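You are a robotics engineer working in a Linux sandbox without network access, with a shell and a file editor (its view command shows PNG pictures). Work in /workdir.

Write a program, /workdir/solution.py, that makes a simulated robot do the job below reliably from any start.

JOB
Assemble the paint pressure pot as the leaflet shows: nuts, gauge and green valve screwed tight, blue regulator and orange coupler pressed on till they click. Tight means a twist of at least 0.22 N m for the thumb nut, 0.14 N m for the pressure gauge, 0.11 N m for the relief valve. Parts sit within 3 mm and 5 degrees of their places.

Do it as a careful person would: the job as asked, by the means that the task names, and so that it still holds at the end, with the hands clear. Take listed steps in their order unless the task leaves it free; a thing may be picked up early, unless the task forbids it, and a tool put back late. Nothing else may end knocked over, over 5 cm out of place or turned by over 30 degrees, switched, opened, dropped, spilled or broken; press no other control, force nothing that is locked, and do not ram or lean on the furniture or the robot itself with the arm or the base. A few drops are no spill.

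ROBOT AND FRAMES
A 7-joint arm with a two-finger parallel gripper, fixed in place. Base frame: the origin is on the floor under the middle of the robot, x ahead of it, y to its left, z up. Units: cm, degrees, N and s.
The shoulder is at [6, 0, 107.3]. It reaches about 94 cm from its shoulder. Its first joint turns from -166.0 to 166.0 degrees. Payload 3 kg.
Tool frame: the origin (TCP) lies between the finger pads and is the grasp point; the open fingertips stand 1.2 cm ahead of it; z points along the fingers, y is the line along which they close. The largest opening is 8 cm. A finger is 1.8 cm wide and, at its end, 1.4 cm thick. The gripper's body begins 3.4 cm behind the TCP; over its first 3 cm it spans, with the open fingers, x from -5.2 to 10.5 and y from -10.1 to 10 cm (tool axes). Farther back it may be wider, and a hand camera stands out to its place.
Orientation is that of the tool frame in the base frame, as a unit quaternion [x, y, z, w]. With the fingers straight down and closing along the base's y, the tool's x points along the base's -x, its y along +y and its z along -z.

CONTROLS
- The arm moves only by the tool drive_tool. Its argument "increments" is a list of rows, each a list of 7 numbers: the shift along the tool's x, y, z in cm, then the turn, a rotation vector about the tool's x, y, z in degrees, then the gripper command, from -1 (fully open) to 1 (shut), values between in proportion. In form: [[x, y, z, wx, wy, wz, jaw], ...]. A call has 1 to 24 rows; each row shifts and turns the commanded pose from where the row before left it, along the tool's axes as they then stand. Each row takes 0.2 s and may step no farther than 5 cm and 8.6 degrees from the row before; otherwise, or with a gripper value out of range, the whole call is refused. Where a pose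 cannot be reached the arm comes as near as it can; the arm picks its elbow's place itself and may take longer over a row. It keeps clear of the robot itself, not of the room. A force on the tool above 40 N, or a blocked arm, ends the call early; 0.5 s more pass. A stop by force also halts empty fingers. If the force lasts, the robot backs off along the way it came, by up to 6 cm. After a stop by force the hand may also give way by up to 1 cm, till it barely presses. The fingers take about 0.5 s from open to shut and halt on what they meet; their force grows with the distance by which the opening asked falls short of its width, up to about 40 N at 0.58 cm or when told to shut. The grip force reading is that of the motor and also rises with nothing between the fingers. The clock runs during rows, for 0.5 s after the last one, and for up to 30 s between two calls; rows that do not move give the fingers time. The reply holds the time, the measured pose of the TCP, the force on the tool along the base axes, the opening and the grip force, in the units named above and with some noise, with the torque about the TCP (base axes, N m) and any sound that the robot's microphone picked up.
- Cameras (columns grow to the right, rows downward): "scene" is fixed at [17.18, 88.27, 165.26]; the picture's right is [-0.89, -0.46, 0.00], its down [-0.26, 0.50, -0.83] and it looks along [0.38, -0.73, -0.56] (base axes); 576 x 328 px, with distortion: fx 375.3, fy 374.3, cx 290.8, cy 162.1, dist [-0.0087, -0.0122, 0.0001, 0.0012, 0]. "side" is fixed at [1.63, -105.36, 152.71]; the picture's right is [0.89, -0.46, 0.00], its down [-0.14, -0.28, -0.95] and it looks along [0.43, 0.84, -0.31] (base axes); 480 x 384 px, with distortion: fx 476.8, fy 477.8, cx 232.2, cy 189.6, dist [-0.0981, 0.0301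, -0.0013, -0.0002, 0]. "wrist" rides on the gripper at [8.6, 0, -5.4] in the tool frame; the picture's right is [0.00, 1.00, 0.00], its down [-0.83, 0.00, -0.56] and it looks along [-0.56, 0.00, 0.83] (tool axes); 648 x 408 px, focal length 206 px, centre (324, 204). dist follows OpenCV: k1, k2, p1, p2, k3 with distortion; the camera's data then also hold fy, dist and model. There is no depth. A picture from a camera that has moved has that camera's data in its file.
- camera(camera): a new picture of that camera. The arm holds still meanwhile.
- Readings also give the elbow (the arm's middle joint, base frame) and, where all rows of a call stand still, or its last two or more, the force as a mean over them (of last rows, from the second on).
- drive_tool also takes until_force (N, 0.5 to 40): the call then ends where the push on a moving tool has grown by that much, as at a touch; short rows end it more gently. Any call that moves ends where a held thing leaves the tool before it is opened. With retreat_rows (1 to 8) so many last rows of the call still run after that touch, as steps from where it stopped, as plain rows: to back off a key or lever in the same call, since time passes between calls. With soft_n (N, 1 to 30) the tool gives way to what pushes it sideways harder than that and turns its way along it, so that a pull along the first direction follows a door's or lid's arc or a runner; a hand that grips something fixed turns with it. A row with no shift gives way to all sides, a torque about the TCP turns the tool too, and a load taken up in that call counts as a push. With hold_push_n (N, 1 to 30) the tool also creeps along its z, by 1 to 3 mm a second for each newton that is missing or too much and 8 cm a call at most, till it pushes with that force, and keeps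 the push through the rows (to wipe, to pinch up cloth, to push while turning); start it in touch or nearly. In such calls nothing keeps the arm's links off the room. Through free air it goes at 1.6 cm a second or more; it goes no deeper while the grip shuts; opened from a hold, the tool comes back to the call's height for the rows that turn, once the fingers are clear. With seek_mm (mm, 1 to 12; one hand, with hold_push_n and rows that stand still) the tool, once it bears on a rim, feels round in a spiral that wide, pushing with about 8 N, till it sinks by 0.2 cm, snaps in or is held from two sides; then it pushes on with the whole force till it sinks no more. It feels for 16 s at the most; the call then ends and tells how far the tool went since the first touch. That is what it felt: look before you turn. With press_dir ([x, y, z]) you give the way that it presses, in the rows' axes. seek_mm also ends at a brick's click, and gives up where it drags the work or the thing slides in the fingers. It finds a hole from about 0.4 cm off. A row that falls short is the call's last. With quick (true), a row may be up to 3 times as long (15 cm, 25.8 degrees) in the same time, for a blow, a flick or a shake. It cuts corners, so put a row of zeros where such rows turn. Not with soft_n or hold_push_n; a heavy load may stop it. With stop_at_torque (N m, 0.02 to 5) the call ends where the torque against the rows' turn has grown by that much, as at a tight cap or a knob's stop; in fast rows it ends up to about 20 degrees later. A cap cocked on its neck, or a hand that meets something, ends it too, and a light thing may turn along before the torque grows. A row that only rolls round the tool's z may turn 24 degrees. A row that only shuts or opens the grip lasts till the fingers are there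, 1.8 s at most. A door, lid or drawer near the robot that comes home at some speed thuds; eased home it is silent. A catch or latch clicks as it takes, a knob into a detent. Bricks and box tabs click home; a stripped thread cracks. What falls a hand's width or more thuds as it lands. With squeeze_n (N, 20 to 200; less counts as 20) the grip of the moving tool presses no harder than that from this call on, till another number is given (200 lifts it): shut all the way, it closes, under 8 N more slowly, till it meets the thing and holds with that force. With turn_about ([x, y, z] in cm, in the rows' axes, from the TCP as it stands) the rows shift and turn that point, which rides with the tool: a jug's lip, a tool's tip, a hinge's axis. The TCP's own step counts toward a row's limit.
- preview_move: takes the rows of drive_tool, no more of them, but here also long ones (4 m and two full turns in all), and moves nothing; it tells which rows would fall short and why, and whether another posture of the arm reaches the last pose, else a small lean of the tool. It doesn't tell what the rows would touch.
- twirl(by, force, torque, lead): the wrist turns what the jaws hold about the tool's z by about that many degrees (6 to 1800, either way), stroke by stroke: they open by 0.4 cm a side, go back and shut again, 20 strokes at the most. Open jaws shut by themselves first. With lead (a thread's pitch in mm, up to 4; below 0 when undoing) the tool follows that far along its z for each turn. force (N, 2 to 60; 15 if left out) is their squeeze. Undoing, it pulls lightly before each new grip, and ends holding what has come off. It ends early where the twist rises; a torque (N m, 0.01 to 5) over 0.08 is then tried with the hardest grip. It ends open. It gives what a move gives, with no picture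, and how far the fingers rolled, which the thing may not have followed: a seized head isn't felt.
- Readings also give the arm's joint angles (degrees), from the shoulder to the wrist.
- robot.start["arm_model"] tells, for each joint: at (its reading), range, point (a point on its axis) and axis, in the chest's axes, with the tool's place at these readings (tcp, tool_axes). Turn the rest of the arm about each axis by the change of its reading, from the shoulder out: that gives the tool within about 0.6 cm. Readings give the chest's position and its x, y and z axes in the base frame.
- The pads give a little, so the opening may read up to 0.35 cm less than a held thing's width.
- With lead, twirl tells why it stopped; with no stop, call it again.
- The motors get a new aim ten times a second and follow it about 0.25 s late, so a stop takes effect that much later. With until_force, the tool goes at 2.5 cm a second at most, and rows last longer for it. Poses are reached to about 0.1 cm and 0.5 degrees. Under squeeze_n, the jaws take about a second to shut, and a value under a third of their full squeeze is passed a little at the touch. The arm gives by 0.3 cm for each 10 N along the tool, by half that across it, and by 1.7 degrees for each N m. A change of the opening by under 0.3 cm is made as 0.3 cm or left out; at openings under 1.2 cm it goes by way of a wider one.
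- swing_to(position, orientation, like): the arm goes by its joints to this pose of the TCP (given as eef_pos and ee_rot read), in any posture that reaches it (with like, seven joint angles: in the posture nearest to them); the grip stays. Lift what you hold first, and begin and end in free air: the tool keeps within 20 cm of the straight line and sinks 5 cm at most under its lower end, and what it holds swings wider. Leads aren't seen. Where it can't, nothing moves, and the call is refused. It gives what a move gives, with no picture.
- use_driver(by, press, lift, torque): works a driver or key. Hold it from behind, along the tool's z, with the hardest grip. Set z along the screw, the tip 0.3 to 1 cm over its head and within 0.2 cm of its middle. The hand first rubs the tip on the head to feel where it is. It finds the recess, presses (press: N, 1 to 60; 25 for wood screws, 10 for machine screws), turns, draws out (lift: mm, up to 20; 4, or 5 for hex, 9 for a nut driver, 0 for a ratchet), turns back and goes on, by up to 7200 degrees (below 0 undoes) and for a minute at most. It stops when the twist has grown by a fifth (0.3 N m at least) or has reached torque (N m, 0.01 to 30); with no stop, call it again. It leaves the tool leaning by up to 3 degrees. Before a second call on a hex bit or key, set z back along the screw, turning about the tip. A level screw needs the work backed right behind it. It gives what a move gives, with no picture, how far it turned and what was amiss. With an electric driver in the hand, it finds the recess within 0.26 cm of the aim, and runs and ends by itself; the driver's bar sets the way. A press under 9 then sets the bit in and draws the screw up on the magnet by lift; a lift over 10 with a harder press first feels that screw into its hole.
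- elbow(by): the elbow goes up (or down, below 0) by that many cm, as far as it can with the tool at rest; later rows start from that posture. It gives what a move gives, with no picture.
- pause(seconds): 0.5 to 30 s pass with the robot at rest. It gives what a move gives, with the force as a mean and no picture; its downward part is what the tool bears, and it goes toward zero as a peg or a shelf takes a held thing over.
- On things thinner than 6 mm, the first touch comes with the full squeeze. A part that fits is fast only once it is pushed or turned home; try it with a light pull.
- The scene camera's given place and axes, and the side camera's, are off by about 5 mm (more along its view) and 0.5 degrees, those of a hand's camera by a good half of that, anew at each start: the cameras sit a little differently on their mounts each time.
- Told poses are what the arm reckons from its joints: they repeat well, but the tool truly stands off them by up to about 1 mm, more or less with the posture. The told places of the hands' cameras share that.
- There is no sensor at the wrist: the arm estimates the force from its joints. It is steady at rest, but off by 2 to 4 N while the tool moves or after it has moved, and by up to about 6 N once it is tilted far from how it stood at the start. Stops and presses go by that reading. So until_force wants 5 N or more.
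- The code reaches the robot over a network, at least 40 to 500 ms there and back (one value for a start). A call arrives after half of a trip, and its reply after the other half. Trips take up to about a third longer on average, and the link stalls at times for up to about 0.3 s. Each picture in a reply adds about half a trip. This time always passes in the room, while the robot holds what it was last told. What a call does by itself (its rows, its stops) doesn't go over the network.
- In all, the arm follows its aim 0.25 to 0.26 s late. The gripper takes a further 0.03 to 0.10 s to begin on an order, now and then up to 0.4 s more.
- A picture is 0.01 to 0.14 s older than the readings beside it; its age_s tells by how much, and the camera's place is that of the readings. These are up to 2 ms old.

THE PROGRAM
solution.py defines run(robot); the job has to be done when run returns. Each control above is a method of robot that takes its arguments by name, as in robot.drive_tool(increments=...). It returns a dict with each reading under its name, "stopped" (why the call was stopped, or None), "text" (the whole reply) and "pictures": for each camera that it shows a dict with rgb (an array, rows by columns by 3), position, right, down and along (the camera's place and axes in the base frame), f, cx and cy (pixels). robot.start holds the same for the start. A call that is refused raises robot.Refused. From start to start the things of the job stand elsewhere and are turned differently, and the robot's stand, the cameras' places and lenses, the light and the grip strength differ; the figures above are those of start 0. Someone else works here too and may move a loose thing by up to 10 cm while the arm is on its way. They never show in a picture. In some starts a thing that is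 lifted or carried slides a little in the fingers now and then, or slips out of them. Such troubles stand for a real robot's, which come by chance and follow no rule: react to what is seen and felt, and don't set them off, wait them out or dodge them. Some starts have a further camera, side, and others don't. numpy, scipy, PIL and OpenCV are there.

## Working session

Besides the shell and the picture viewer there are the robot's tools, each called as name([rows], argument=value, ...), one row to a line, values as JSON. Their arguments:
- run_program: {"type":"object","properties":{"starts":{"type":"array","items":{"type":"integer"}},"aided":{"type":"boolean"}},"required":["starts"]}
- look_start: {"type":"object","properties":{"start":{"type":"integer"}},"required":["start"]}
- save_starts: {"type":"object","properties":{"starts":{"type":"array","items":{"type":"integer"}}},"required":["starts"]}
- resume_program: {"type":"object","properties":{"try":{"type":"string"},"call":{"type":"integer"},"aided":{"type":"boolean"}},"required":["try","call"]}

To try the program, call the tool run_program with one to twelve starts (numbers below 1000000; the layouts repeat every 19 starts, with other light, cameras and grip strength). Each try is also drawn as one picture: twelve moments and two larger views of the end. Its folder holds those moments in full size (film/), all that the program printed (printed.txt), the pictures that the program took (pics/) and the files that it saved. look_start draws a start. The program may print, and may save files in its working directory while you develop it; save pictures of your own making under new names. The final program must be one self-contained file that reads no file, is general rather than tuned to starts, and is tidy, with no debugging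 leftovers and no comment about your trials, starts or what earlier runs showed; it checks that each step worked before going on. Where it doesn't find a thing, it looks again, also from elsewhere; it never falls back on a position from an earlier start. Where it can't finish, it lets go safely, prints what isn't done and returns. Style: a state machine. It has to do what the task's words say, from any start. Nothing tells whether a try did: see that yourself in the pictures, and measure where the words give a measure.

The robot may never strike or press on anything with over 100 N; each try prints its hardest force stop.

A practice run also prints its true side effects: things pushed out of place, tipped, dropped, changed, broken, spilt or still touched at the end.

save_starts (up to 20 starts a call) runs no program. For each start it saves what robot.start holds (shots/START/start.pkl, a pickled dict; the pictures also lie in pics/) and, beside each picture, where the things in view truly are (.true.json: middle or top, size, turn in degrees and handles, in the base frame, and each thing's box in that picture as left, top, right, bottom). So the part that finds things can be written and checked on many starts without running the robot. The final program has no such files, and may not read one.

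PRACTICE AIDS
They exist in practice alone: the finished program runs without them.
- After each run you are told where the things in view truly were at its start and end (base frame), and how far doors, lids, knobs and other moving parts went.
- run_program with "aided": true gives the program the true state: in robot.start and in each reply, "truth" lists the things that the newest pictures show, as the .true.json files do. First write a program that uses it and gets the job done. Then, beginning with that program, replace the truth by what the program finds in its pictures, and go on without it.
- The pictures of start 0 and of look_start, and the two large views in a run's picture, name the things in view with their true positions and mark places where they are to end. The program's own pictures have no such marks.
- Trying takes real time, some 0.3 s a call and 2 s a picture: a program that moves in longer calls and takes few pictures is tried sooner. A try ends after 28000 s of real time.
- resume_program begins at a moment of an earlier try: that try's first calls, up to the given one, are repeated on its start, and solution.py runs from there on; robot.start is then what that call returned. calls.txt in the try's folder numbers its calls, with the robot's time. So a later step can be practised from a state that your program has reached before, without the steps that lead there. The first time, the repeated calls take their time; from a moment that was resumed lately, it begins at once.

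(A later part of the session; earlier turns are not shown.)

```bash
cd /workdir; cat src/30_vision.py
```

```text
# ---------------------------------------------------------------- the hand's own shape

def lattice(xs, ys, zs):
    return [(x, y, z) for x in xs for y in ys for z in zs]


def finger_points(gap, side):
    """Points on one finger in the tool frame, from its tip to the gripper's body."""
    points = []
    for z, inner, outer, half in ((1.2, 0, 1.4, 0.9), (0.3, 0, 1.4, 0.9), (-0.7, 0, 1.5, 0.9),
                                  (-2.0, 0.4, 1.9, 1.1), (-3.4, 0.8, 2.3, 1.3)):
        points += lattice(np.linspace(-half, half, 4), side * (gap / 2 + np.linspace(inner, outer, 3)), [z])
    return np.array(points)


HAND_COLOUR = np.array([182.0, 182.0, 187.0])
HAND_BODY = np.array(
    lattice((-2, 0, 2), np.linspace(-10.1, 10.1, 13), (-3.4, -6.5)) + lattice((-2, 2), (-10.1, 10.1), (-9,))
    + lattice((-5.2, -3.5), (-1.5, 0, 1.5), (-4.5, -8)) + lattice((4, 6), (-1.5, 1.5), (-7,))
    + lattice((7.5, 9.3, 11.1), (-1.8, 0, 1.8), (-4.4, -8))
    + [polar(5.5, angle, z) for angle in range(0, 360, 30) for z in (-11, -16, -22)])


# ---------------------------------------------------------------- pictures

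def ramp(value, low, high):
    return np.clip((value - low) / (high - low), 0, 1)


def likeness(rgb, colour):
    """How much each pixel looks like one of the named colours, from 0 to 1."""
    hue, sat, value = cv2.split(cv2.cvtColor(np.maximum(rgb, 1), cv2.COLOR_RGB2HSV))

    def near(centre, inner, outer):
        return ramp(np.abs(wrapped(hue - centre)), outer, inner)

    if colour == RED:
        return ramp(sat, 0.38, 0.52) * near(5, 9, 14)
    if colour == ORANGE:
        return ramp(sat, 0.45, 0.6) * near(23, 6, 10)
    if colour == BRASS:
        return ramp(sat + 0.02 * np.clip(hue - 32, 0, 18), 0.45, 0.62) * near(42, 14, 20)
    if colour == GREEN:
        return ramp(sat, 0.18, 0.35) * near(125, 30, 55)
    if colour == BLUE:
        return ramp(sat, 0.25, 0.42) * near(221, 15, 30)
    if colour == BLACK:
        return ramp(value, 95, 55) * ramp(sat * value, 28, 14)
    if colour == STEEL:
        return ramp(sat, 0.33, 0.15) * ramp(value, 55, 90)
    if colour == WHITE:
        return 0.5 * ramp(sat, 0.33, 0.15) * ramp(value, 40, 70) + 0.5 * ramp(rgb[..., 2], 90, 200)
    if colour == SHADE:
        return -1.6 * np.log(rgb[..., 2].clip(5) / 255)
    return np.zeros_like(value)


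class Camera:
    """What is learnt about the wrist camera: its seat on the hand and its colour cast."""

    def __init__(self):
        self.pairs = []                 # poses of tool and camera that were told together
        self.offset = np.zeros(3)       # by which the camera's told places differ from the arm's, in the base frame
        self.mount = np.eye(4)          # told pose in the tool frame
        self.correction = np.eye(4)     # true pose, from the told one
        self.gains = np.ones(3, np.float32)

    def learn(self, tool, told):
        self.pairs.append((tool, told))
        slopes = np.vstack([np.hstack([np.eye(3), tool[:3, :3]]) for tool, _ in self.pairs])
        gaps = np.concatenate([told[:3, 3] - tool[:3, 3] for tool, told in self.pairs])
        solution = np.linalg.solve(slopes.T @ slopes + np.diag([0.05, 0.05, 1, 0, 0, 0]), slopes.T @ gaps)
        turns = Rotation.from_matrix([tool[:3, :3].T @ told[:3, :3] for tool, told in self.pairs])
        self.offset, self.mount = solution[:3], pose(solution[3:], turns.mean().as_matrix())

    def balance(self, seen, true):
        """Correct later pictures so that a colour that was seen comes out as it truly is."""
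        gains = self.gains * true / np.maximum(seen, 1)
        level = gains.mean()
        self.gains = (np.clip(gains / level, 0.7, 1.4) * np.clip(level, 0.7, 1.4)).astype(np.float32)


Edges = namedtuple('Edges', 'points normals pixels weights solids')


class Sight:
    """One picture of the wrist camera."""

    def __init__(self, camera, picture, tool, gap):
        axes = np.array([picture['right'], picture['down'], picture['along']], float).T
        self.told = pose(picture['position'], Rotation.from_matrix(axes).as_matrix())
        camera.learn(tool, self.told)
        self.camera, self.gap = camera, gap
        self.tool = shifted(self.told, -camera.offset) @ inverse(camera.mount)
        self.focal = picture['f']
        self.middle = np.array([picture['cx'], picture['cy']]) - 0.5
        self.rgb = cv2.GaussianBlur(np.asarray(picture['rgb'], np.float32) * camera.gains, (0, 0), 0.7)
        self.size = np.array(self.rgb.shape[1::-1])
        self.fingers = np.zeros(self.rgb.shape[:2], np.uint8)
        for side in (-1, 1):
            corners = self.project(carried(self.tool, finger_points(gap, side)))
            cv2.fillConvexPoly(self.fingers, cv2.convexHull(corners.round().astype(np.int32)), 1)
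        self.fingers = cv2.dilate(self.fingers, np.ones((9, 9), np.uint8))
        self.last_row = self.project(carried(self.tool, [(2, 0, -3.4)]))[0, 1] - 12

    @property
    def frame(self):
        return shifted(self.told, -self.camera.offset) @ self.camera.correction

    @property
    def ahead(self):
        """The x and y of a place a little way in front of the camera."""
        return (self.frame[:3, 3] + polar(8, bearing(self.frame[:3, 2])))[:2]

    def project(self, points):
        local = carried(inverse(self.frame), points)
        return local[..., :2] / np.maximum(local[..., 2:], 1e-3) * self.focal + self.middle

    def rays(self, pixels):
        local = np.column_stack([(pixels - self.middle) / self.focal, np.ones(len(pixels))])
        return local / np.linalg.norm(local, axis=1)[:, None] @ self.frame[:3, :3].T

    def sample(self, pixels):
        pixels = pixels.astype(np.float32)
        return cv2.remap(self.rgb, pixels[..., 0], pixels[..., 1], cv2.INTER_CUBIC, borderMode=cv2.BORDER_REPLICATE)

    def hand_colour(self):
        return np.median(self.rgb[-6:, self.size[0] // 3:2 * self.size[0] // 3].reshape(-1, 3), 0)

    def flange_colours(self, pot):
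        points = carried(pot, [polar(radius, angle) for radius in (6.3, 7, 9) for angle in range(5, 360, 10)])
        return self.sample(self.project(points)[None])[0][self.shows(points)]

    def shows(self, points):
        """Which points are inside the picture and not behind the hand."""
        pixels = self.project(points)
        inside = ((pixels > 3) & (pixels < self.size - 4)).all(-1) & (pixels[..., 1] < self.last_row)
        index = np.clip(pixels, 0, self.size - 1).astype(int)
        local = carried(inverse(self.tool), points)
        in_front = (np.abs(local[..., 1]) < self.gap / 2 + 0.15) | (local[..., 0] > 1.4)
        return inside & (in_front | (self.fingers[index[..., 1], index[..., 0]] == 0))

    def sees(self, points, bodies):
        """Which points are in plain view."""
        depth = self.scan(bodies, self.project(points))[0]
        return self.shows(points) & (depth > self.range(points) - 0.5)

    def range(self, points):
        return np.linalg.norm(points - self.frame[:3, 3], axis=-1)

    def plan(self, centre, half, step):
        """The picture laid on a level plane round a point: colours, what is seen, and the grid's points."""
        ticks = np.arange(-half, half + step / 2, step)
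        grid = np.stack(np.broadcast_arrays(centre[0] + ticks[:, None], centre[1] + ticks, centre[2]), -1)
        return self.sample(self.project(grid)), self.shows(grid), grid

    def scan(self, bodies, pixels):
        """Depth and colour of the nearest of the modelled bodies at each pixel."""
        eye, rays = self.frame[:3, 3], self.rays(pixels)
        depth, colour = np.full(len(rays), np.inf), np.full(len(rays), UNKNOWN)
        for shape, frame in bodies:
            offset = carried(frame, shape.middle) - eye
            near = np.flatnonzero(offset @ offset - (rays @ offset) ** 2 < shape.size ** 2)
            if len(near):
                far, index = shape.cast(carried(inverse(frame), eye), rays[near] @ frame[:3, :3])
                colour[near] = np.where(far < depth[near], shape.colour[index], colour[near])
                depth[near] = np.minimum(far, depth[near])
        return depth, colour

    def outline(self, shape, frame, others):
        """Where the shape should show a change of colour: points, image normals and the colours on both sides."""
        eye = self.frame[:3, 3]
        local, tangents, solids = shape.contour(carried(inverse(frame), eye), 3 * self.range(frame[:3, 3]) / self.focal)
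        keep = self.shows(carried(frame, local))
        local, tangents, solids = local[keep], tangents[keep], solids[keep]
        points, own = carried(frame, local), shape.colour[solids]
        pixels = self.project(points)
        normals = (self.project(carried(frame, local + 0.01 * tangents)) - pixels) @ [[0, -1], [1, 0]]
        normals /= np.linalg.norm(normals, axis=1)[:, None] + 1e-12
        bodies = [(shape, frame), *others]
        (depth_a, side_a), (depth_b, side_b) = (self.scan(bodies, pixels + way * 0.4 * normals) for way in (-1, 1))
        lead = self.range(points)
        own_depth = np.where(side_a == own, depth_a, depth_b)
        keep = (((side_a == own) != (side_b == own)) & (np.minimum(depth_a, depth_b) > lead - 0.7)
                & (own_depth < lead + 0.7))
        normals[side_b == own] *= -1
        return points[keep], normals[keep], own[keep], np.where(side_a == own, side_b, side_a)[keep], solids[keep]

    def edges(self, shape, frame, others, span):
        """Search up to span pixels to both sides of the outline for the change of colour it calls for."""
        points, normals, own, other, solids = self.outline(shape, frame, others)
        pixels, weights = self.project(points), np.zeros(len(points))
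        offsets = np.arange(-span - 2, span + 2.1, 0.5)
        for inner, outer in set(zip(own, other)):
            rows = np.flatnonzero((own == inner) & (other == outer))
            profile = self.sample(pixels[rows, None] + offsets[:, None] * normals[rows, None])
            match = -likeness(profile, SHADE) if outer == SHADE else likeness(profile, inner)
            slope = np.linalg.norm(profile[:, 4:-2] - profile[:, 2:-4], axis=2)
            step = np.clip(match[:, :-6] - match[:, 6:], 0, 1) if inner != MIRROR else 0.25 + 0 * slope
            merit = step * slope * (1 - 0.5 * (offsets[3:-3] / (span + 1)) ** 2)
            line, peak = np.arange(len(rows)), merit[:, 1:-1].argmax(1) + 1
            before, top, after = (slope[line, peak + k] for k in (-1, 0, 1))
            nudge = np.clip(0.25 * (after - before) / np.maximum(2 * top - before - after, 1e-3), -0.5, 0.5)
            pixels[rows] += (offsets[peak + 3] + nudge)[:, None] * normals[rows]
            weights[rows] = ramp(step[line, peak], 0.12, 0.4) * (top > 3)
        return Edges(points, normals, pixels, weights, solids)


Fit = namedtuple('Fit', 'frame support count')


def fit(sights, shape, frame, leeway, others=(), spans=(8, 4, 2), about=None, camera_leeway=(0,) * 6):
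    """Move a shape till its outline lies on the edges in the sights.

    leeway tells how far it may be off: along and round the axes of the pose `about`. The support
    is the share of the visible outline that has an edge on it, count the length of that outline.
    """
    about = pose(carried(frame, shape.middle)) if about is None else about
    camera, leeway = sights[0].camera, np.array([*leeway, *camera_leeway], float)
    start, start_correction, change = frame, camera.correction, np.zeros(12)
    support = count = 0
    for span in spans:
        found = [(sight, sight.edges(shape, frame, others, span)) for sight in sights]
        found = [(sight, edges, carried(inverse(frame), edges.points)) for sight, edges in found]
        weights = np.concatenate([edges.weights for _, edges, _ in found])
        telling = np.concatenate([shape.colour[edges.solids] != MIRROR for _, edges, _ in found])
        count = int(telling.sum())
        if weights[telling].sum() < 5:
            return Fit(frame, 0.0, count)
        for _ in range(4):
            errors, slopes = (np.concatenate(part) for part in zip(*(
                edge_errors(sight, edges, carried(frame, local), about) for sight, edges, local in found)))
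            trust = weights / (1 + (errors / (0.3 * span)) ** 2) ** 2 * min(1, 25 * len(sights) / count) / 0.3 ** 2
            slopes = slopes * leeway
            stiffness = slopes.T @ (trust[:, None] * slopes) + np.eye(12)
            change -= np.linalg.solve(stiffness, slopes.T @ (trust * errors) + change)
            moves = change * leeway
            frame = about @ pose(moves[:3], rotation(moves[3:6])) @ inverse(about) @ start
            camera.correction = start_correction @ pose(moves[6:9], rotation(moves[9:]))
        slack = max(1.3, shape.slack * sights[0].focal / sights[0].range(carried(frame, shape.middle)))
        support = float(np.mean(((weights > 0.2) & (np.abs(errors) < slack))[telling]))
    return Fit(frame, support, count)


def edge_errors(sight, edges, points, about):
    """Distances in pixels from the outline to its edges, and how moves of body and camera change them."""
    eye = sight.frame
    local = carried(inverse(eye), points)
    errors = ((sight.project(points) - edges.pixels) * edges.normals).sum(1)
    pull = np.column_stack([edges.normals, -(edges.normals * local[:, :2]).sum(1) / local[:, 2]])
    pull *= sight.focal / local[:, 2:]
    along = pull @ eye[:3, :3].T @ about[:3, :3]
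    lever = carried(inverse(about), points)
    return errors, np.hstack([along, np.radians(np.cross(lever, along)), -pull, -np.radians(np.cross(local, pull))])


def best_of(fits):
    return max(fits, key=lambda found: found.support, default=Fit(None, 0.0, 0))


def peaks(score, grid, least, spacing, count):
    places = []
    while len(places) < count and score.max() > least:
        places.append(grid[np.unravel_index(score.argmax(), score.shape)])
        score[np.linalg.norm(grid - places[-1], axis=2) < spacing] = 0
    return places


def spots(sight, centre, half, colour, radii, count):
    """The places on a level plane round the centre where a ring of this colour stands out most."""
    inner, outer = radii
    step = max(outer / 9, 0.2)
    colours, seen, grid = sight.plan(centre, half, step)
    seen = seen.astype(np.float32)
    match = likeness(colours, colour).astype(np.float32) * seen
    reach = int(1.5 * outer / step)
    radius = np.hypot(*np.mgrid[-reach:reach + 1, -reach:reach + 1]) * step

    def mean(low, high):
        kernel = ((radius >= low) & (radius <= high)).astype(np.float32)
        total, share = (cv2.filter2D(image, -1, kernel / kernel.sum(), borderType=cv2.BORDER_CONSTANT)
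                        for image in (match, seen))
        return total / np.maximum(share, 0.6)

    score = mean(inner, outer) - mean(1.12 * outer, 1.5 * outer) - (0.5 * mean(0, 0.8 * inner) if inner else 0)
    return peaks(score, grid, 0.2, 1.5 * outer, count)


def towards_red(sights, centre):
    """The pose at the centre whose x axis points away from the red mark on the circle of studs."""
    angles = np.arange(0, 360, 2)
    points = centre + [[polar(STUD_CIRCLE + shift, angle) for angle in angles] for shift in (-0.3, 0, 0.3, 0.6)]
    redness = sum((likeness(sight.sample(sight.project(points)), RED) * sight.shows(points)).sum(0) for sight in sights)
    redness = sum(np.roll(redness, shift) * (4 - abs(shift)) for shift in range(-3, 4))
    return pose(centre, spin(angles[redness.argmax()] - PIN))


def rings(sight, centre, half, radii, count):
    """The places on a level plane round the centre where circular edges of these radii stand out most."""
    step = 0.35
    colours, seen, grid = sight.plan(centre, half, step)
    across, down = (cv2.Sobel(cv2.GaussianBlur(colours, (0, 0), 1.0), -1, *order) / 8 for order in ((1, 0), (0, 1)))
    grain = ((across + 1j * down) ** 2).sum(2)      # the edge's direction, doubled so that its sign drops out
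    grain *= seen / (np.abs(grain) + 12)
    reach = int(max(radii) / step) + 3
    rows, columns = np.mgrid[-reach:reach + 1, -reach:reach + 1] * step
    band = sum(np.abs(np.hypot(rows, columns) - radius) < 0.5 for radius in radii)
    kernel = band * np.exp(2j * np.arctan2(rows, columns)) / band.sum()
    score = sum(cv2.filter2D(part(grain).astype(np.float32), -1, part(kernel), borderType=cv2.BORDER_CONSTANT)
                for part in (np.real, np.imag))
    return peaks(score, grid, 0.12, 4.0, count)


def coverage(sights, shape, points):
    """For each row of points, the share that looks like any of the shape's colours."""
    colours = {STEEL if colour == MIRROR else colour for colour in shape.colour} - {SHADE}
    hits = shown = 0
    for sight in sights:
        rgb, seen = sight.sample(sight.project(points)), sight.shows(points)
        hits = hits + (np.max([likeness(rgb, colour) for colour in colours], 0) * seen).sum(1)
        shown = shown + seen.sum(1)
    return hits / np.maximum(shown, points.shape[1])


def attitudes(sights, kind, level, mark, eye, place):
    """The poses worth trying for a part that has fallen on a level, its mark in line with the eye and the place."""
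    skin, core = kind.shape.skin() - mark, kind.shape.core()

    def resting(axes):
        height = level - (skin @ axes[2]).min()
        return pose(eye + (place - eye) * (height - eye[2]) / (place[2] - eye[2]), axes) @ pose(-mark)

    def lying(heading):
        return resting(spin(bearing(heading)) @ rotation((0, kind.lying, 0)) @ spin(kind.period / 2))

    def covered(frames):
        return coverage(sights, kind.shape, np.array([carried(frame, core) for frame in frames]))

    headings = np.array([polar(1, heading) for heading in range(0, 360, 2)])
    score = covered(map(lying, headings))
    frames = [lying(heading) for heading in peaks(score[None], headings[None], 0.8 * score.max(), 0.45, 12)]
    frames += kind.turnings(resting(np.eye(3))) + kind.turnings(resting(DOWN)) * int(kind.flat_topped)
    return [frame for frame, share in zip(frames, covered(frames)) if share > 0.5]


def search_pot(sight, shape, heights, others=()):
    """The best fit of the open or closed pot's top, at any of the heights."""
    fits, centre = [], sight.frame[:3, 3] + polar(15, bearing(sight.frame[:3, 2]))
    radii = [radius for radius in (shape.radius[0], shape.bore[0]) if radius]
    for height in heights:
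        for place in rings(sight, (*centre[:2], height), 45, radii, 3):
            found = fit([sight], shape, pose(place), (2, 2, 2, 0, 0, 0), others, spans=(10, 5))
            if found.support > 0.3:
                frame = shifted(towards_red([sight], found.frame[:3, 3] + 0.8 * UP), -0.8 * UP)
                fits.append(fit([sight], shape, frame, (1, 1, 1, 0, 0, 8), others, spans=(6, 3, 2)))
    return best_of(found for found in fits if found.count > 50)
```

```bash
cd /workdir; cat src/40_world.py src/50_arm.py
```

```text
# ---------------------------------------------------------------- what is where

LEAST_SUPPORT = 0.55    # share of an outline that has to be found in a picture


@dataclass(eq=False)
class Part:
    """A part that lies about."""
    kind: Kind
    frame: np.ndarray
    sure: bool = True       # nothing has happened that could have toppled it
    refusals: int = 0       # times that no grip on it was found

    @property
    def middle(self):
        return carried(self.frame, self.kind.shape.middle)

    @property
    def toppled(self):
        return tilt(self.frame) > 20


class World:
    """The pot, the parts on it and the loose ones, as last seen."""

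    def __init__(self, pot):
        self.pot = pot
        self.board = shifted(pot, -POT_HEIGHT * UP)
        self.furniture = [(box, self.board @ frame) for box, frame in FURNITURE]
        self.done, self.loose = [], []
        self.blocks = []        # where the tube stood

    @property
    def floor(self):
        return self.board[2, 3]

    def seat(self, step):
        return self.pot @ pose(step.place)

    def landmark(self):
        """The shape by which the pot is followed, and its place on the pot."""
        return (CLOSED_LID, pose(LID_SEAT * UP)) if any(step.kind.keyed for step in self.done) else (POT, pose())

    def assembly(self):
        return [(POT, self.pot)] + [(step.kind.shape, self.seat(step)) for step in self.done]

    def bodies(self, without=None):
        return self.assembly() + [(part.kind.shape, part.frame) for part in self.loose if part is not without]

    def clearance(self, points, bodies):
        """How far each point is from the furniture and the bodies, counted up to 5 cm."""
        room = np.full(len(points), 5.0)
        for box, frame in self.furniture:
            room = np.minimum(room, box.distance(carried(inverse(frame), points)))
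        for shape, frame in bodies:
            local = carried(inverse(frame), points)
            near = np.flatnonzero(np.linalg.norm(local - shape.middle, axis=1) < shape.size + room)
            if len(near):
                room[near] = np.minimum(room[near], shape.distance(local[near]))
        return room

    def on_board(self, point, margin=0.0):
        local, (low, high) = carried(inverse(self.board), point)[:2], np.array(BOARD_AREA)
        return bool((local > low + margin).all() and (local < high - margin).all())

    def note_stands(self):
        """Parts that have not been touched yet tell where their stands are."""
        for part in self.loose:
            if abs(part.frame[2, 3] - self.floor - part.kind.stand.height) < 0.3:
                self.furniture += [(box, pose(part.frame[:3, 3], self.board[:3, :3])) for box in part.kind.stand.boxes]
                if part.kind.stand is BLOCK:
                    self.blocks.append(part.frame[:3, 3])

    def follow_pot(self, sight, held=()):
        """Refit the pot, if enough of it is in view. False if it is no longer there."""
        shape, place = self.landmark()
        others = [body for body in self.bodies() if body[0] not in (POT, LID) or apart(body[1], self.pot) > 1]
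        found = fit([sight], shape, self.pot @ place, (0.5, 0.5, 0.03, 0, 0, 1.5), [*others, *held], (10, 5, 3, 2))
        if found.count < 60:
            return True
        if found.support >= LEAST_SUPPORT:
            self.pot = found.frame @ inverse(place)
        return found.support >= LEAST_SUPPORT

    def in_view(self, sight, kind, frame, others, share=0.55):
        """Whether a part at this pose would show well enough to be fitted."""
        rim = carried(frame, [polar(kind.shape.radius[0], angle, kind.shape.high[0]) for angle in range(0, 360, 20)])
        distance = sight.range(rim.mean(0))
        return (distance < min(48, 34 * kind.shape.radius[0]) and sight.frame[2, 3] - rim[0, 2] > 0.4 * distance
                and sight.sees(rim, others).mean() > share)

    def measure(self, sight, kind, frame, others):
        """Fit a part that is at about this pose. Only a close view tells its stand from the bare board."""
        shape, distance = kind.shape, sight.range(frame[:3, 3])
        span = int(np.clip(0.9 * sight.focal / distance, 4, 12))
        lean, turn = 2 * kind.large, min(kind.period / 6, 12)
        standing = tilt(frame) < 10 and -0.6 < frame[2, 3] - self.floor < kind.stand.height + 0.6
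        leeway = (1, 1, 0.6 * (standing or kind.large), lean, lean, turn if standing else 6)
        found = best_of(fit([sight], shape, start, leeway, others, (span, span // 2, 2))
                        for start in (kind.turnings(frame) if tilt(frame) < 10 else [frame]))
        if found.support < 0.3 or not standing:
            return found
        believed = (found.frame if distance < 15 * shape.radius[0] else frame)[2, 3] - self.floor
        level = min((0.0, kind.stand.height), key=lambda height: abs(believed - height))
        top = shape.high[0] * UP
        ray = carried(found.frame, top) - sight.frame[:3, 3]
        foot = sight.frame[:3, 3] + ray * (self.floor + level + top[2] - sight.frame[2, 3]) / ray[2] - top
        resting = pose(foot, levelled(found.frame)[:3, :3])
        resting = fit([sight], shape, resting, (0.5, 0.5, 0, 0, 0, turn), others, (3, 2))
        if found.support > resting.support + 0.15 and self.rests(kind, found.frame, others):
            return found
        return resting

    def update(self, sight, chosen=None):
        """Follow the loose parts that are in view, and look nearby for those that are gone.

        A part that is neither confirmed nor found elsewhere is kept as an obstacle, unless it is the chosen one.
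        """
        for part in list(self.loose):
            others = self.bodies(part)
            if self.in_view(sight, part.kind, part.frame, others):
                found = self.measure(sight, part.kind, part.frame, others)
                if found.support >= LEAST_SUPPORT:
                    part.frame = found.frame
                    continue
                self.loose.remove(part)
                if not self.search(sight, part.kind, self.floor) and part is not chosen:
                    self.loose.append(part)

    def search(self, sight, kind, level):
        """Add the parts of this kind that stand upright at this height, and return them."""
        shape, known = kind.shape, len(self.loose)
        radii = (shape.bore[0] if shape is GASKET else 0, shape.radius[0])
        head = shape.high[0] if kind.large else (shape.low[0] + shape.high[0]) / 2
        for place in spots(sight, (*sight.ahead, level + head), 30, shape.colour[0], radii, 8):
            frame = towards_red([sight], place) if kind.keyed else pose(place, self.board[:3, :3])
            frame, others = shifted(frame, -head * UP), self.bodies()
            if (self.on_board(place) == (level >= self.floor) and self.has_room(kind, frame, -1.0)
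                    and self.in_view(sight, kind, frame, others, 0.55 if kind.large else 0.8)):
                frame, support, _ = self.measure(sight, kind, frame, others)
                if support >= LEAST_SUPPORT + 0.1 and self.has_room(kind, frame) and self.rests(kind, frame, others):
                    self.loose.append(Part(kind, frame))
        return self.loose[known:]

    def search_lost(self, sight, kind, level):
        """Add, as doubtful parts, all that may be one of this kind and rests any way up at this height."""
        for part in self.search(sight, kind, level):
            part.sure = False
        for found in sorted(self.fallen([sight], kind, (*sight.ahead, level), 30), key=lambda found: -found.support):
            if found.support >= LEAST_SUPPORT and self.has_room(kind, found.frame):
                self.loose.append(Part(kind, found.frame, sure=False))

    def confirm(self, sights, part):
        """Settle from several close views how a doubtful part lies, or drop it."""
        kind, middle = part.kind, part.middle
        self.loose.remove(part)
        sights = [sight for sight in sights if sight.sees(middle[None], self.bodies())[0]] or sights
        lowest = kind.shape.lowest(part.frame)
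        level = self.floor if abs(lowest - self.floor) < 1.5 else lowest
        frame, support, _ = best_of([self.settle(sights, kind, part.frame),
                                     *self.fallen(sights, kind, (*middle[:2], level), kind.shape.size + 3)])
        if support >= LEAST_SUPPORT:
            if tilt(frame) < 10 and not kind.large:
                top = pose(kind.shape.high[0] * UP)
                frame = levelled(frame @ top) @ inverse(top)
            self.loose.append(Part(kind, frame, refusals=part.refusals))

    def fallen(self, sights, kind, centre, half):
        """Fits of a part that rests any way up on the level round the centre."""
        fits, bodies, level = [], self.bodies(), centre[2]
        for sight, (colour, radius, mark) in itertools.product(sights, kind.shape.marks() if kind.topples else ()):
            for place in spots(sight, (*centre[:2], level + radius), half, colour, (0, radius), 8):
                if sight.sees(place[None], bodies)[0] and sight.range(place) < 30 + 3 * radius:
                    fits += [self.settle(sights, kind, frame)
                             for frame in attitudes(sights, kind, level, mark, sight.frame[:3, 3], place)
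                             if self.rests(kind, frame, bodies) and self.has_room(kind, frame, -1.0)]
        return fits

    def settle(self, sights, kind, frame):
        """Fit a part in several sights. It has no support where it would float or sink into something."""
        shape, bodies = kind.shape, self.bodies()
        frame = fit(sights, shape, frame, (0.5, 0.5, 0.5, 0, 0, 12), bodies, (7, 4)).frame
        found = fit(sights, shape, frame, (0.3, 0.3, 0.3, 5, 5, 6), bodies, (4, 2))
        over = shape.lowest(frame) - self.floor
        if abs(over) < 0.6 and not kind.large:
            on_floor = fit(sights, shape, shifted(frame, -over * UP), (0.3, 0.3, 0.03, 0, 0, 6), bodies, (3, 2))
            found = on_floor if on_floor.support > found.support - 0.1 else found
        covered = coverage(sights, shape, carried(found.frame, shape.core())[None])[0] if tilt(found.frame) > 20 else 1
        possible = self.has_room(kind, found.frame) and self.rests(kind, found.frame, bodies)
        return found._replace(support=found.support * min(1, covered + 0.3) * possible)

    def missing(self):
        """The kinds of which fewer parts are known than are still needed."""
        return Counter(step.kind for step in STEPS[len(self.done):]) - Counter(part.kind for part in self.loose)

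    def has_room(self, kind, frame, least=-0.45):
        """Whether a part at this pose would be neither inside something nor a known part over again."""
        shape, bodies = kind.shape, self.bodies()
        taken = any(np.linalg.norm(carried(place, other.middle) - carried(frame, shape.middle))
                    < 1.2 * min(shape.radius[0], other.radius[0])
                    for other, place in bodies if other is shape or not (other.large or shape.large))
        points = carried(frame, np.vstack([shape.skin(), [shape.high[0] * UP]]))
        return not taken and np.percentile(self.clearance(points, bodies), 20) > least

    def rests(self, kind, frame, others):
        """Whether there is something under the part to bear it."""
        return -1.2 < self.clearance(carried(frame, kind.shape.skin()), others).min() < kind.stand.height + 0.6


# ---------------------------------------------------------------- the arm

class Trouble(Exception):
    """A step did not go as it should."""


class Arm:
    """Turns poses into rows for the robot, and keeps its latest readings."""

    STEP, TURN, ROLL = 4.0, 8.2, 24.0       # the most in one row: shift, turn, and a roll alone
    TOUCH, LIGHT_TOUCH = 7, 5               # forces that stop a move
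    SNAG, SHOVE = 13, 32                    # the same, allowing for a part's weight and for the pot's friction
    MOST_SLANT = 56                         # of the tool against the vertical

    def __init__(self, robot):
        self.robot, self.jaw, self.sounds = robot, -1.0, []
        self.read(robot.start)
        model = robot.start['arm_model']
        shoulder, elbow, wrist = (np.array(model['point'][index]) for index in (1, 3, 5))
        along = np.array(model['tool_axes'][2])
        self.shoulder = shoulder + robot.start['chest position']
        self.wrist_back = (model['tcp'] - wrist) @ along
        self.wrist_aside = np.linalg.norm(np.cross(model['tcp'] - wrist, along))
        self.upper_arm, self.forearm = np.linalg.norm(elbow - shoulder), np.linalg.norm(wrist - elbow)
        self.roll_range = model['range'][6]

    def read(self, reply):
        self.tool = pose(reply['eef_pos'], Rotation.from_quat(reply['ee_rot']).as_matrix())
        self.gap, self.force = reply['finger_gap'], np.array(reply['contact_force'])
        self.roll, self.stopped = reply['joint angles'][6], reply['stopped']
        self.sounds += [line for line in reply['text'].splitlines() if line.startswith('heard')]

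    @property
    def empty(self):
        """Whether the jaws have closed on nothing."""
        return self.gap < 0.15

    def azimuth(self, point):
        return bearing(point - self.shoulder)

    def heading(self, tool):
        """The tool's lean as a rotation vector, and its yaw, which does not jump within the wrist's range."""
        axis = np.cross(-UP, tool[:3, 2])
        lean = unit(axis) * math.degrees(math.atan2(np.linalg.norm(axis), -tool[2, 2]))
        middle = self.azimuth(tool[:3, 3]) - np.mean(self.roll_range)
        return lean, middle + wrapped(bearing(rotation(-lean) @ -tool[:3, 0]) - middle)

    def roll_at(self, tool):
        """About where the last joint stands at this pose."""
        return self.azimuth(tool[:3, 3]) - self.heading(tool)[1]

    def slant(self, tool):
        return 180 - tilt(tool)

    def wrist(self, tool):
        """From the shoulder to the middle of the wrist, at this pose."""
        along = tool[:3, 2]
        back = tool[:3, 3] - self.wrist_back * along - self.shoulder
        return back - self.wrist_aside * unit(back - (back @ along) * along)

    def overreach(self, tool):
        """By how much the pose lies beyond the arm's reach."""
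        return np.linalg.norm(self.wrist(tool)) - (self.upper_arm + self.forearm - 1.3)

    def bend(self, tool):
        """About how far the tool is bent against the line from the elbow to the wrist."""
        wrist = self.wrist(tool)
        length = np.linalg.norm(wrist)
        cosine = (self.forearm ** 2 + length ** 2 - self.upper_arm ** 2) / (2 * self.forearm * length)
        return math.degrees(math.acos(unit(wrist) @ tool[:3, 2]) - math.acos(min(cosine, 1)))

    def reaches(self, tool):
        return (self.slant(tool) <= self.MOST_SLANT + 0.5 and -44 <= self.overreach(tool) <= 0
                and -8 <= self.bend(tool) <= 150
                and self.roll_range[0] + 24 <= self.roll_at(tool) <= self.roll_range[1] - 24)

    def drawn_in(self, tool):
        """The pose, brought toward the shoulder at the same height till it is within reach."""
        inward = polar(-0.5, self.azimuth(tool[:3, 3]))
        for _ in range(80):
            if self.overreach(tool) > 0:
                tool = shifted(tool, inward)
        return tool

    def between(self, start, goal, step):
        """Poses from the start to the goal, one for each row."""
        (lean, yaw), (goal_lean, goal_yaw) = self.heading(start), self.heading(goal)
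        shift = goal[:3, 3] - start[:3, 3]
        count = max(1, math.ceil(np.linalg.norm(shift) / step),
                    math.ceil((np.linalg.norm(goal_lean - lean) + abs(goal_yaw - yaw)) / self.TURN))
        return [pose(start[:3, 3] + share * shift,
                     rotation(lean + share * (goal_lean - lean)) @ spin(yaw + share * (goal_yaw - yaw)) @ DOWN)
                for share in np.arange(1, count + 1) / count]

    def drive(self, rows, **options):
        for first in range(0, len(rows), 24):
            chunk = [[*map(float, row), self.jaw] for row in rows[first:first + 24]]
            self.read(self.robot.drive_tool(increments=chunk, **options))
            if self.stopped:
                break

    def follow(self, poses, step=STEP, **options):
        """Go through the poses, starting from the measured one."""
        path = [self.tool]
        for goal in poses:
            path += self.between(path[-1], goal, step)
        moves = [inverse(before) @ after for before, after in zip(path, path[1:])]
        self.drive([(*move[:3, 3], *rotation_vector(move[:3, :3])) for move in moves], **options)

    def move(self, *poses, step=STEP, **options):
        """Go through free air; anything that stops the tool is trouble."""
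        self.follow(poses, step, **options)
        if self.stopped or np.linalg.norm(self.tool[:3, 3] - poses[-1][:3, 3]) > 1.5:
            raise Trouble(self.stopped or 'the arm fell short')

    def feel(self, *poses, step=0.5, force=TOUCH):
        """Go slowly; True if something was touched on the way."""
        self.follow(poses, step, until_force=force)
        return bool(self.stopped)

    def creep(self, place):
        """Go to a place close by on the same level, as exactly as the play in the joints allows."""
        for _ in range(5):
            error = (place - self.tool[:3, 3]) * (1, 1, 0)
            if np.linalg.norm(error) > 0.06:
                self.move(shifted(self.tool, 0.8 * error))

    def rise(self, height, way=UP):
        if self.feel(self.drawn_in(shifted(self.tool, height * way)), force=self.SNAG):
            raise Trouble(self.stopped)

    def turn(self, angle, step=ROLL, **options):
        """Roll round the tool's own axis; above zero it turns a screw in."""
        count = max(1, math.ceil(abs(angle) / step))
        self.drive([(0, 0, 0, 0, 0, angle / count)] * count, **options)

    def open(self, gap):
        self.jaw = float(1 - gap / 4)
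        self.drive([(0,) * 6], squeeze_n=200)

    def let_go(self, least=0.0):
        """Open the jaws enough to free whatever they may be pressing on."""
        self.open(float(np.clip(self.gap + PLAY * (self.jaw == 1), least, 8)))

    def wait(self):
        self.drive([(0,) * 6] * 3)

    def shut(self, squeeze):
        self.jaw = 1.0
        self.drive([(0,) * 6], squeeze_n=squeeze)

    def seek(self):
        """Feel round for the hole under what is held."""
        self.drive([(0,) * 6] * 4, hold_push_n=4, seek_mm=3, press_dir=[float(part) for part in -self.tool[2, :3]])

    def twirl(self, angle, thread):
        self.read(self.robot.twirl(by=angle, force=15, torque=thread.torque, lead=10 * thread.pitch))
        self.jaw = float(1 - self.gap / 4)
```

```bash
cd /workdir; cat src/60_plan.py
```

```text
# ---------------------------------------------------------------- planning

HOVER = 1.5         # height over the first touch at which a part waits for a last look
STAND_OFF = 4.0     # distance from its grip at which a part is looked at for the last time
POT_LEEWAY = 3.5    # how far the pot may be slid from where it stood

# way: the direction from which the hand comes; detours: how often the part has to be put down before it is seated
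Grip = namedtuple('Grip', 'tool opening way detours', defaults=[0])
ROUGH = 3           # the detours of a grip that is only fit to move a part


def cheapest(option):
    return option[0]


class Planner:
    """Chooses grips, ways and viewpoints that the arm reaches and that keep clear of everything known."""

    def __init__(self, arm, world):
        self.arm, self.world = arm, world

    def crowding(self, tool, gap, bodies):
        """How near the hand comes to things; infinite if it touches them."""
        fingers = np.vstack([finger_points(gap, side) for side in (-1, 1)])
        room = self.world.clearance(carried(tool, np.vstack([fingers, HAND_BODY])), bodies)
        at_fingers, at_body = room[:len(fingers)], room[len(fingers):].min()
        if at_fingers.min() < 0.07 or at_body < 0.8:
            return np.inf
        return np.exp(-at_fingers / 0.6).sum() / 6 + 10 * math.exp(-at_body / 1.2)

    def grips(self, part):
        """Costs and grips by the part's head or wall, each along its axis as nearly as can be."""
        kind, frame = part.kind, part.frame
        if abs(frame[2, 2]) < 0.95:
            turns = bearing(frame[2]) + np.array([0, 180])      # the jaws close on the level
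        else:
            turns = np.arange(kind.period / 4, 360, kind.period / 2) if kind.period == 72 else np.arange(0, 360, 15)
        most = 44 + 4 * round(tilt(frame) / 4)
        for turn, side in itertools.product(turns, (-1, 1) if kind.wall else (0,)):
            for lean in sorted(range(-most, most + 1, 2 if part.toppled else 4), key=abs):
                tool = frame @ downward(spin(turn) @ (0, side * kind.wall, kind.grip), turn, lean)
                cost, grip = self.reach_in(part, tool, kind.opening)
                if cost < np.inf:
                    yield cost + 0.25 * abs(lean) + 0.15 * max(lean, 0), grip
                    break

    def rough_grips(self, part):
        """Costs and grips from any side and anywhere along a small part; it may turn as the jaws close."""
        shape, frame = part.kind.shape, part.frame
        skin, count = carried(frame, shape.skin(0.7)), math.ceil(shape.height / 2.8) if shape.height > 8 else 1
        for share, yaw in itertools.product((np.arange(count) + 0.5) / count, range(0, 360, 15)):
            for lean in (0, -12, 12, -24, 18, 22, -36):
                tool = downward(carried(frame, share * shape.height * UP), yaw, lean)
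                local = carried(inverse(tool), skin)
                opening = 2 * np.abs(local[np.abs(local[:, 0]) < 1.3, 1]).max(initial=0) + 1.2
                cost, grip = self.reach_in(part, tool, opening) if opening <= 8 else (np.inf, None)
                if cost < np.inf:
                    askew = abs(np.prod(frame[:3, 2] @ tool[:3, :2]))
                    yield cost + opening + 20 * askew + 8 * abs(share - 0.5), grip._replace(detours=ROUGH)
                    break

    def reach_in(self, part, tool, opening):
        """Cost of bringing the open hand to a pose, and the grip there, raised if the fingertips need it."""
        bodies = self.world.bodies()
        if not (self.arm.reaches(tool) and self.arm.reaches(shifted(tool, part.kind.lift * UP))):
            return np.inf, None
        needed = part.kind.shape.lowest(part.frame) + 0.12 - carried(tool, finger_points(0, 1))[:, 2].min()
        cost, tool = min(((self.crowding(shifted(tool, rise * UP), opening, bodies) + 20 * min(rise, 0.5),
                           shifted(tool, rise * UP)) for rise in {0, 0.2, 0.42, max(needed, 0)}), key=cheapest)
        for way in (UP, -tool[:3, 2]) if cost < np.inf else ():
            on_way = max(self.crowding(shifted(tool, back * way), opening, bodies) for back in (1.5, 3, 6))
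            if on_way < np.inf:
                return cost + on_way, Grip(tool, opening, way)
        return np.inf, None

    def placing(self, step, held, avoid=()):
        """Cost of the best way to seat what is held, and the part's pose there."""
        kind, seat, bodies = step.kind, self.world.seat(step), self.world.assembly()
        best = np.inf, None
        for turn in (0,) if kind.keyed else range(-180, 180, 15):
            goal = seat @ pose(axes=spin(turn))
            tool = goal @ inverse(held)
            if not self.arm.reaches(shifted(tool, (kind.entry + HOVER + 0.5) * UP)):
                continue
            cost = min(self.crowding(shifted(tool, rise * UP), kind.opening, bodies) + 12 * rise
                       for rise in (0, 0.45, 0.7))
            if kind.thread:
                cost += np.inf if self.arm.slant(tool) > 10 else 0.05 * abs(self.arm.roll_at(tool) + 120)
            else:
                cost += 0.02 * abs(turn)
            best = min(best, (cost + self.shunning(tool, avoid), goal), key=cheapest)
        return best

    def shunning(self, tool, avoid):
        """A cost for holding the hand the way that has failed before."""
        return 6 * sum(np.linalg.norm(rotation_vector(other[:3, :3].T @ tool[:3, :3])) < 25 for other in avoid)

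    def grasp(self, part, step, avoid=()):
        """The best grip with which the part can be seated, or else stood up, or else moved; None if there is none."""
        kind, yaw, rated = part.kind, self.arm.heading(self.arm.tool)[1], []
        options = [(cost + 0.015 * abs(self.arm.heading(grip.tool)[1] - yaw) + self.shunning(grip.tool, avoid), grip)
                   for cost, grip in list(self.grips(part)) or self.rough_grips(part)]
        for cost, grip in sorted(options, key=cheapest):
            if grip.detours == ROUGH:
                return grip
            held = inverse(grip.tool) @ part.frame
            placing = np.inf if part.toppled and kind.stand is not BLOCK else self.placing(step, held)[0]
            if placing < np.inf:
                rated.append((cost + placing, grip))
            else:
                left = tilt(self.put_down(kind, held, 0) @ held)
                rated.append((cost + 100 + left, grip._replace(detours=1 + (left > kind.steady))))
            if sum(not grip.detours for _, grip in rated) == 6:
                break
        return min(rated, key=cheapest, default=(np.inf, None))[1]

    def lowest(self, step, tool):
        """The least height over the seat at which the fingers are still clear."""
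        kind, bodies = step.kind, self.world.assembly()
        heights = kind.rest + np.arange(0, 1.01, 0.05)
        return next((height for height in heights
                     if self.crowding(shifted(tool, (height - kind.spare) * UP), kind.opening, bodies) < np.inf),
                    heights[-1])

    def route(self, goal, load):
        """Poses that lead up, across and down to the goal. load holds points of what is carried, in the tool frame."""
        arm, world, start = self.arm, self.world, self.arm.tool
        fingers = [finger_points(arm.gap, side)[::3] for side in (-1, 1)]
        points, bodies = np.vstack([*fingers, HAND_BODY, load]), world.bodies()

        def room(tool):
            return world.clearance(carried(tool, points), bodies).min()

        def clear(poses, margin):
            return all(room(tool) >= margin for tool in poses)

        direct = arm.between(start, goal, 2.0)
        margins = [min(room(tool) - 0.25, 0.6) for tool in (start, goal)]
        if apart(start, goal) < 4 and clear(direct, min(margins)) and all(map(arm.reaches, direct[:-1])):
            return [goal]
        hang = max(tool[2, 3] - carried(tool, points)[:, 2].min() for tool in (start, goal))
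        heights = max(start[2, 3], goal[2, 3], world.floor + hang + 6.5) + np.arange(0, 24, 1.5)
        for aside, height in itertools.product((0, 4, 8), heights):     # aside: out from under the pot's flange
            out = shifted(start, polar(aside, bearing(start[:3, 3] - world.pot[:3, 3])))
            corners = [arm.drawn_in(shifted(tool, (height - tool[2, 3]) * UP)) for tool in (out, goal)]
            across = [arm.drawn_in(tool) for tool in [corners[0], *arm.between(*corners, 0.9 * arm.STEP)]]
            if (clear(arm.between(start, out, 2.0) + arm.between(out, corners[0], 2.0), margins[0])
                    and clear(arm.between(corners[1], goal, 2.0), margins[1]) and clear(across, 1.5)):
                return [out] * bool(aside) + [corners[0], *across, corners[1], goal]
        raise Trouble('no clear way')

    def viewpoint(self, target, turn=0, load=()):
        """A tool pose from which the camera has a good view of the target."""
        yaw, bodies = self.arm.azimuth(target) + turn, self.world.bodies()
        points = np.vstack([HAND_BODY, finger_points(0, 1), np.reshape(load, (-1, 3))])
        for distance in (24, 28, 33):
            for lean in (-12, 0, 12, 24, 36):
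                tool = downward((0, 0, 0), yaw, lean)
                tool[:3, 3] = target - carried(tool, (8.6 - 0.42 * distance, 0, 0.9 * distance - 5.4))
                if self.arm.reaches(tool) and self.world.clearance(carried(tool, points), bodies).min() > 2.5:
                    return tool
        return None

    def put_down(self, kind, held, wanted):
        """The tool pose that puts what is held on a floor at the origin, as near the wanted tilt as the hand allows."""
        points, options = np.vstack([carried(held, kind.shape.skin()), finger_points(0, 1)]), []
        for lean in range(-Arm.MOST_SLANT, Arm.MOST_SLANT + 1):
            tool = downward((0, 0, 0), 0, lean)
            tool[:3, 3] = -np.array([*carried(tool @ held, kind.shape.middle)[:2], carried(tool, points)[:, 2].min()])
            if carried(tool, HAND_BODY)[:, 2].min() > 1.0:
                options.append((abs(tilt(tool @ held) - wanted) + 0.02 * abs(lean), tool))
        return min(options, key=cheapest)[1]

    def free_places(self, kind, standing):
        """Places on the board that have room for a part and lie well within reach, the most handy first."""
        arm, world, bodies = self.arm, self.world, self.world.bodies()
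        if standing and kind.stand is BLOCK:
            return world.blocks

        def cost(place):
            reach = arm.overreach(downward(place + (kind.grip + kind.lift) * UP, arm.azimuth(place)))
            return (apart(pose(place), arm.tool) + 5 * max(reach + 2, 0, -28 - reach)
                    + 4 * max(24 - apart(pose(place), world.pot), 0))

        radius = kind.shape.extent if standing else kind.shape.size
        column = [polar(out, angle, height) for out in np.linspace(0, radius, 4)
                  for angle in range(0, 360, 30) for height in (2.6, 9)]
        places = carried(world.board, lattice(*(np.arange(low, high, 3) for low, high in zip(*BOARD_AREA)), [0]))
        return sorted((place for place in places if world.on_board(place, min(radius, 3) + 4)
                       and world.clearance(place + column, bodies).min() > 2.5), key=cost)

    def ways_down(self, kind, held, wanted):
        """Tool poses at which what is held can be put down at about this tilt, the most handy first."""
        arm, bodies, at_origin = self.arm, self.world.bodies(), self.put_down(kind, held, wanted)
        if not wanted and tilt(at_origin @ held) > kind.steady:
            return
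        for place in self.free_places(kind, not wanted):
            options = []
            for turn in range(-180, 180, 20):
                tool = pose(place, spin(arm.heading(arm.tool)[1] + turn)) @ at_origin
                if arm.reaches(tool) and arm.reaches(shifted(tool, kind.lift * UP)):
                    cost = max(self.crowding(shifted(tool, shift), arm.gap + PLAY, bodies)
                               for shift in (0.15 * UP, 4 * UP, 8 * UP, -STAND_OFF * tool[:3, 2]))
                    options += [(cost + 0.02 * abs(turn), tool)] * int(cost < np.inf)
            yield from (tool for _, tool in sorted(options, key=cheapest)[:None if 20 < wanted < 160 else 1])

    def free_spot(self, step, held, tilts):
        """Where to put down what is held, at the first of the tilts that can be had, for a good grip on it next."""
        for wanted in tilts:
            options = []
            for tool in itertools.islice(self.ways_down(step.kind, held, wanted), 80 if 20 < wanted < 160 else 6):
                grip = self.grasp(Part(step.kind, rested(step.kind, tool @ held, wanted, self.world.floor)), step)
                options.append((grip.detours if grip else np.inf, tool))
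                if options[-1][0] <= round(wanted / 90):
                    break
            if options:
                return min(options, key=cheapest)[1]
        return None

    def push(self, part):
        """Where shut fingertips meet the pot's flange to slide it away from a part, and how far; None if in vain."""
        world, options = self.world, []
        away = bearing(world.board[:3, 3] - part.middle)
        shift = (world.board[:3, 3] + polar(POT_LEEWAY, away) - world.pot[:3, 3]) * (1, 1, 0)
        if np.linalg.norm(shift) < 1 or apart(part.frame, world.pot) > 20 or part.middle[2] > world.pot[2, 3]:
            return None, None
        for side, lean in itertools.product((-1, 1), range(12, 45, 8)):
            tool = downward((0, 0, 0), bearing(-side * shift), -side * lean)
            tool[:3, 3] = world.pot[:3, 3] - POT.extent * unit(shift) - 0.5 * UP - carried(tool, (0.9 * side, 0, 1.2))
            if self.arm.reaches(tool) and self.arm.reaches(shifted(tool, shift)):
                cost = self.crowding(shifted(tool, -0.3 * unit(shift)), 0, world.bodies())
                options.append((cost + 0.05 * lean, tool))
        cost, tool = min(options, key=cheapest, default=(np.inf, None))
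        return (tool, shift) if cost < np.inf else (None, None)


def rested(kind, frame, wanted, floor):
    """The pose at which a part comes to rest on the floor, once it has rocked to the wanted tilt."""
    middle = pose(kind.shape.middle)
    axes = rotation(unit(np.cross(UP, frame[:3, 2])) * (wanted - tilt(frame))) @ frame[:3, :3]
    frame = pose((frame @ middle)[:3, 3], axes) @ inverse(middle)
    return shifted(frame, (floor - kind.shape.lowest(frame)) * UP)
```

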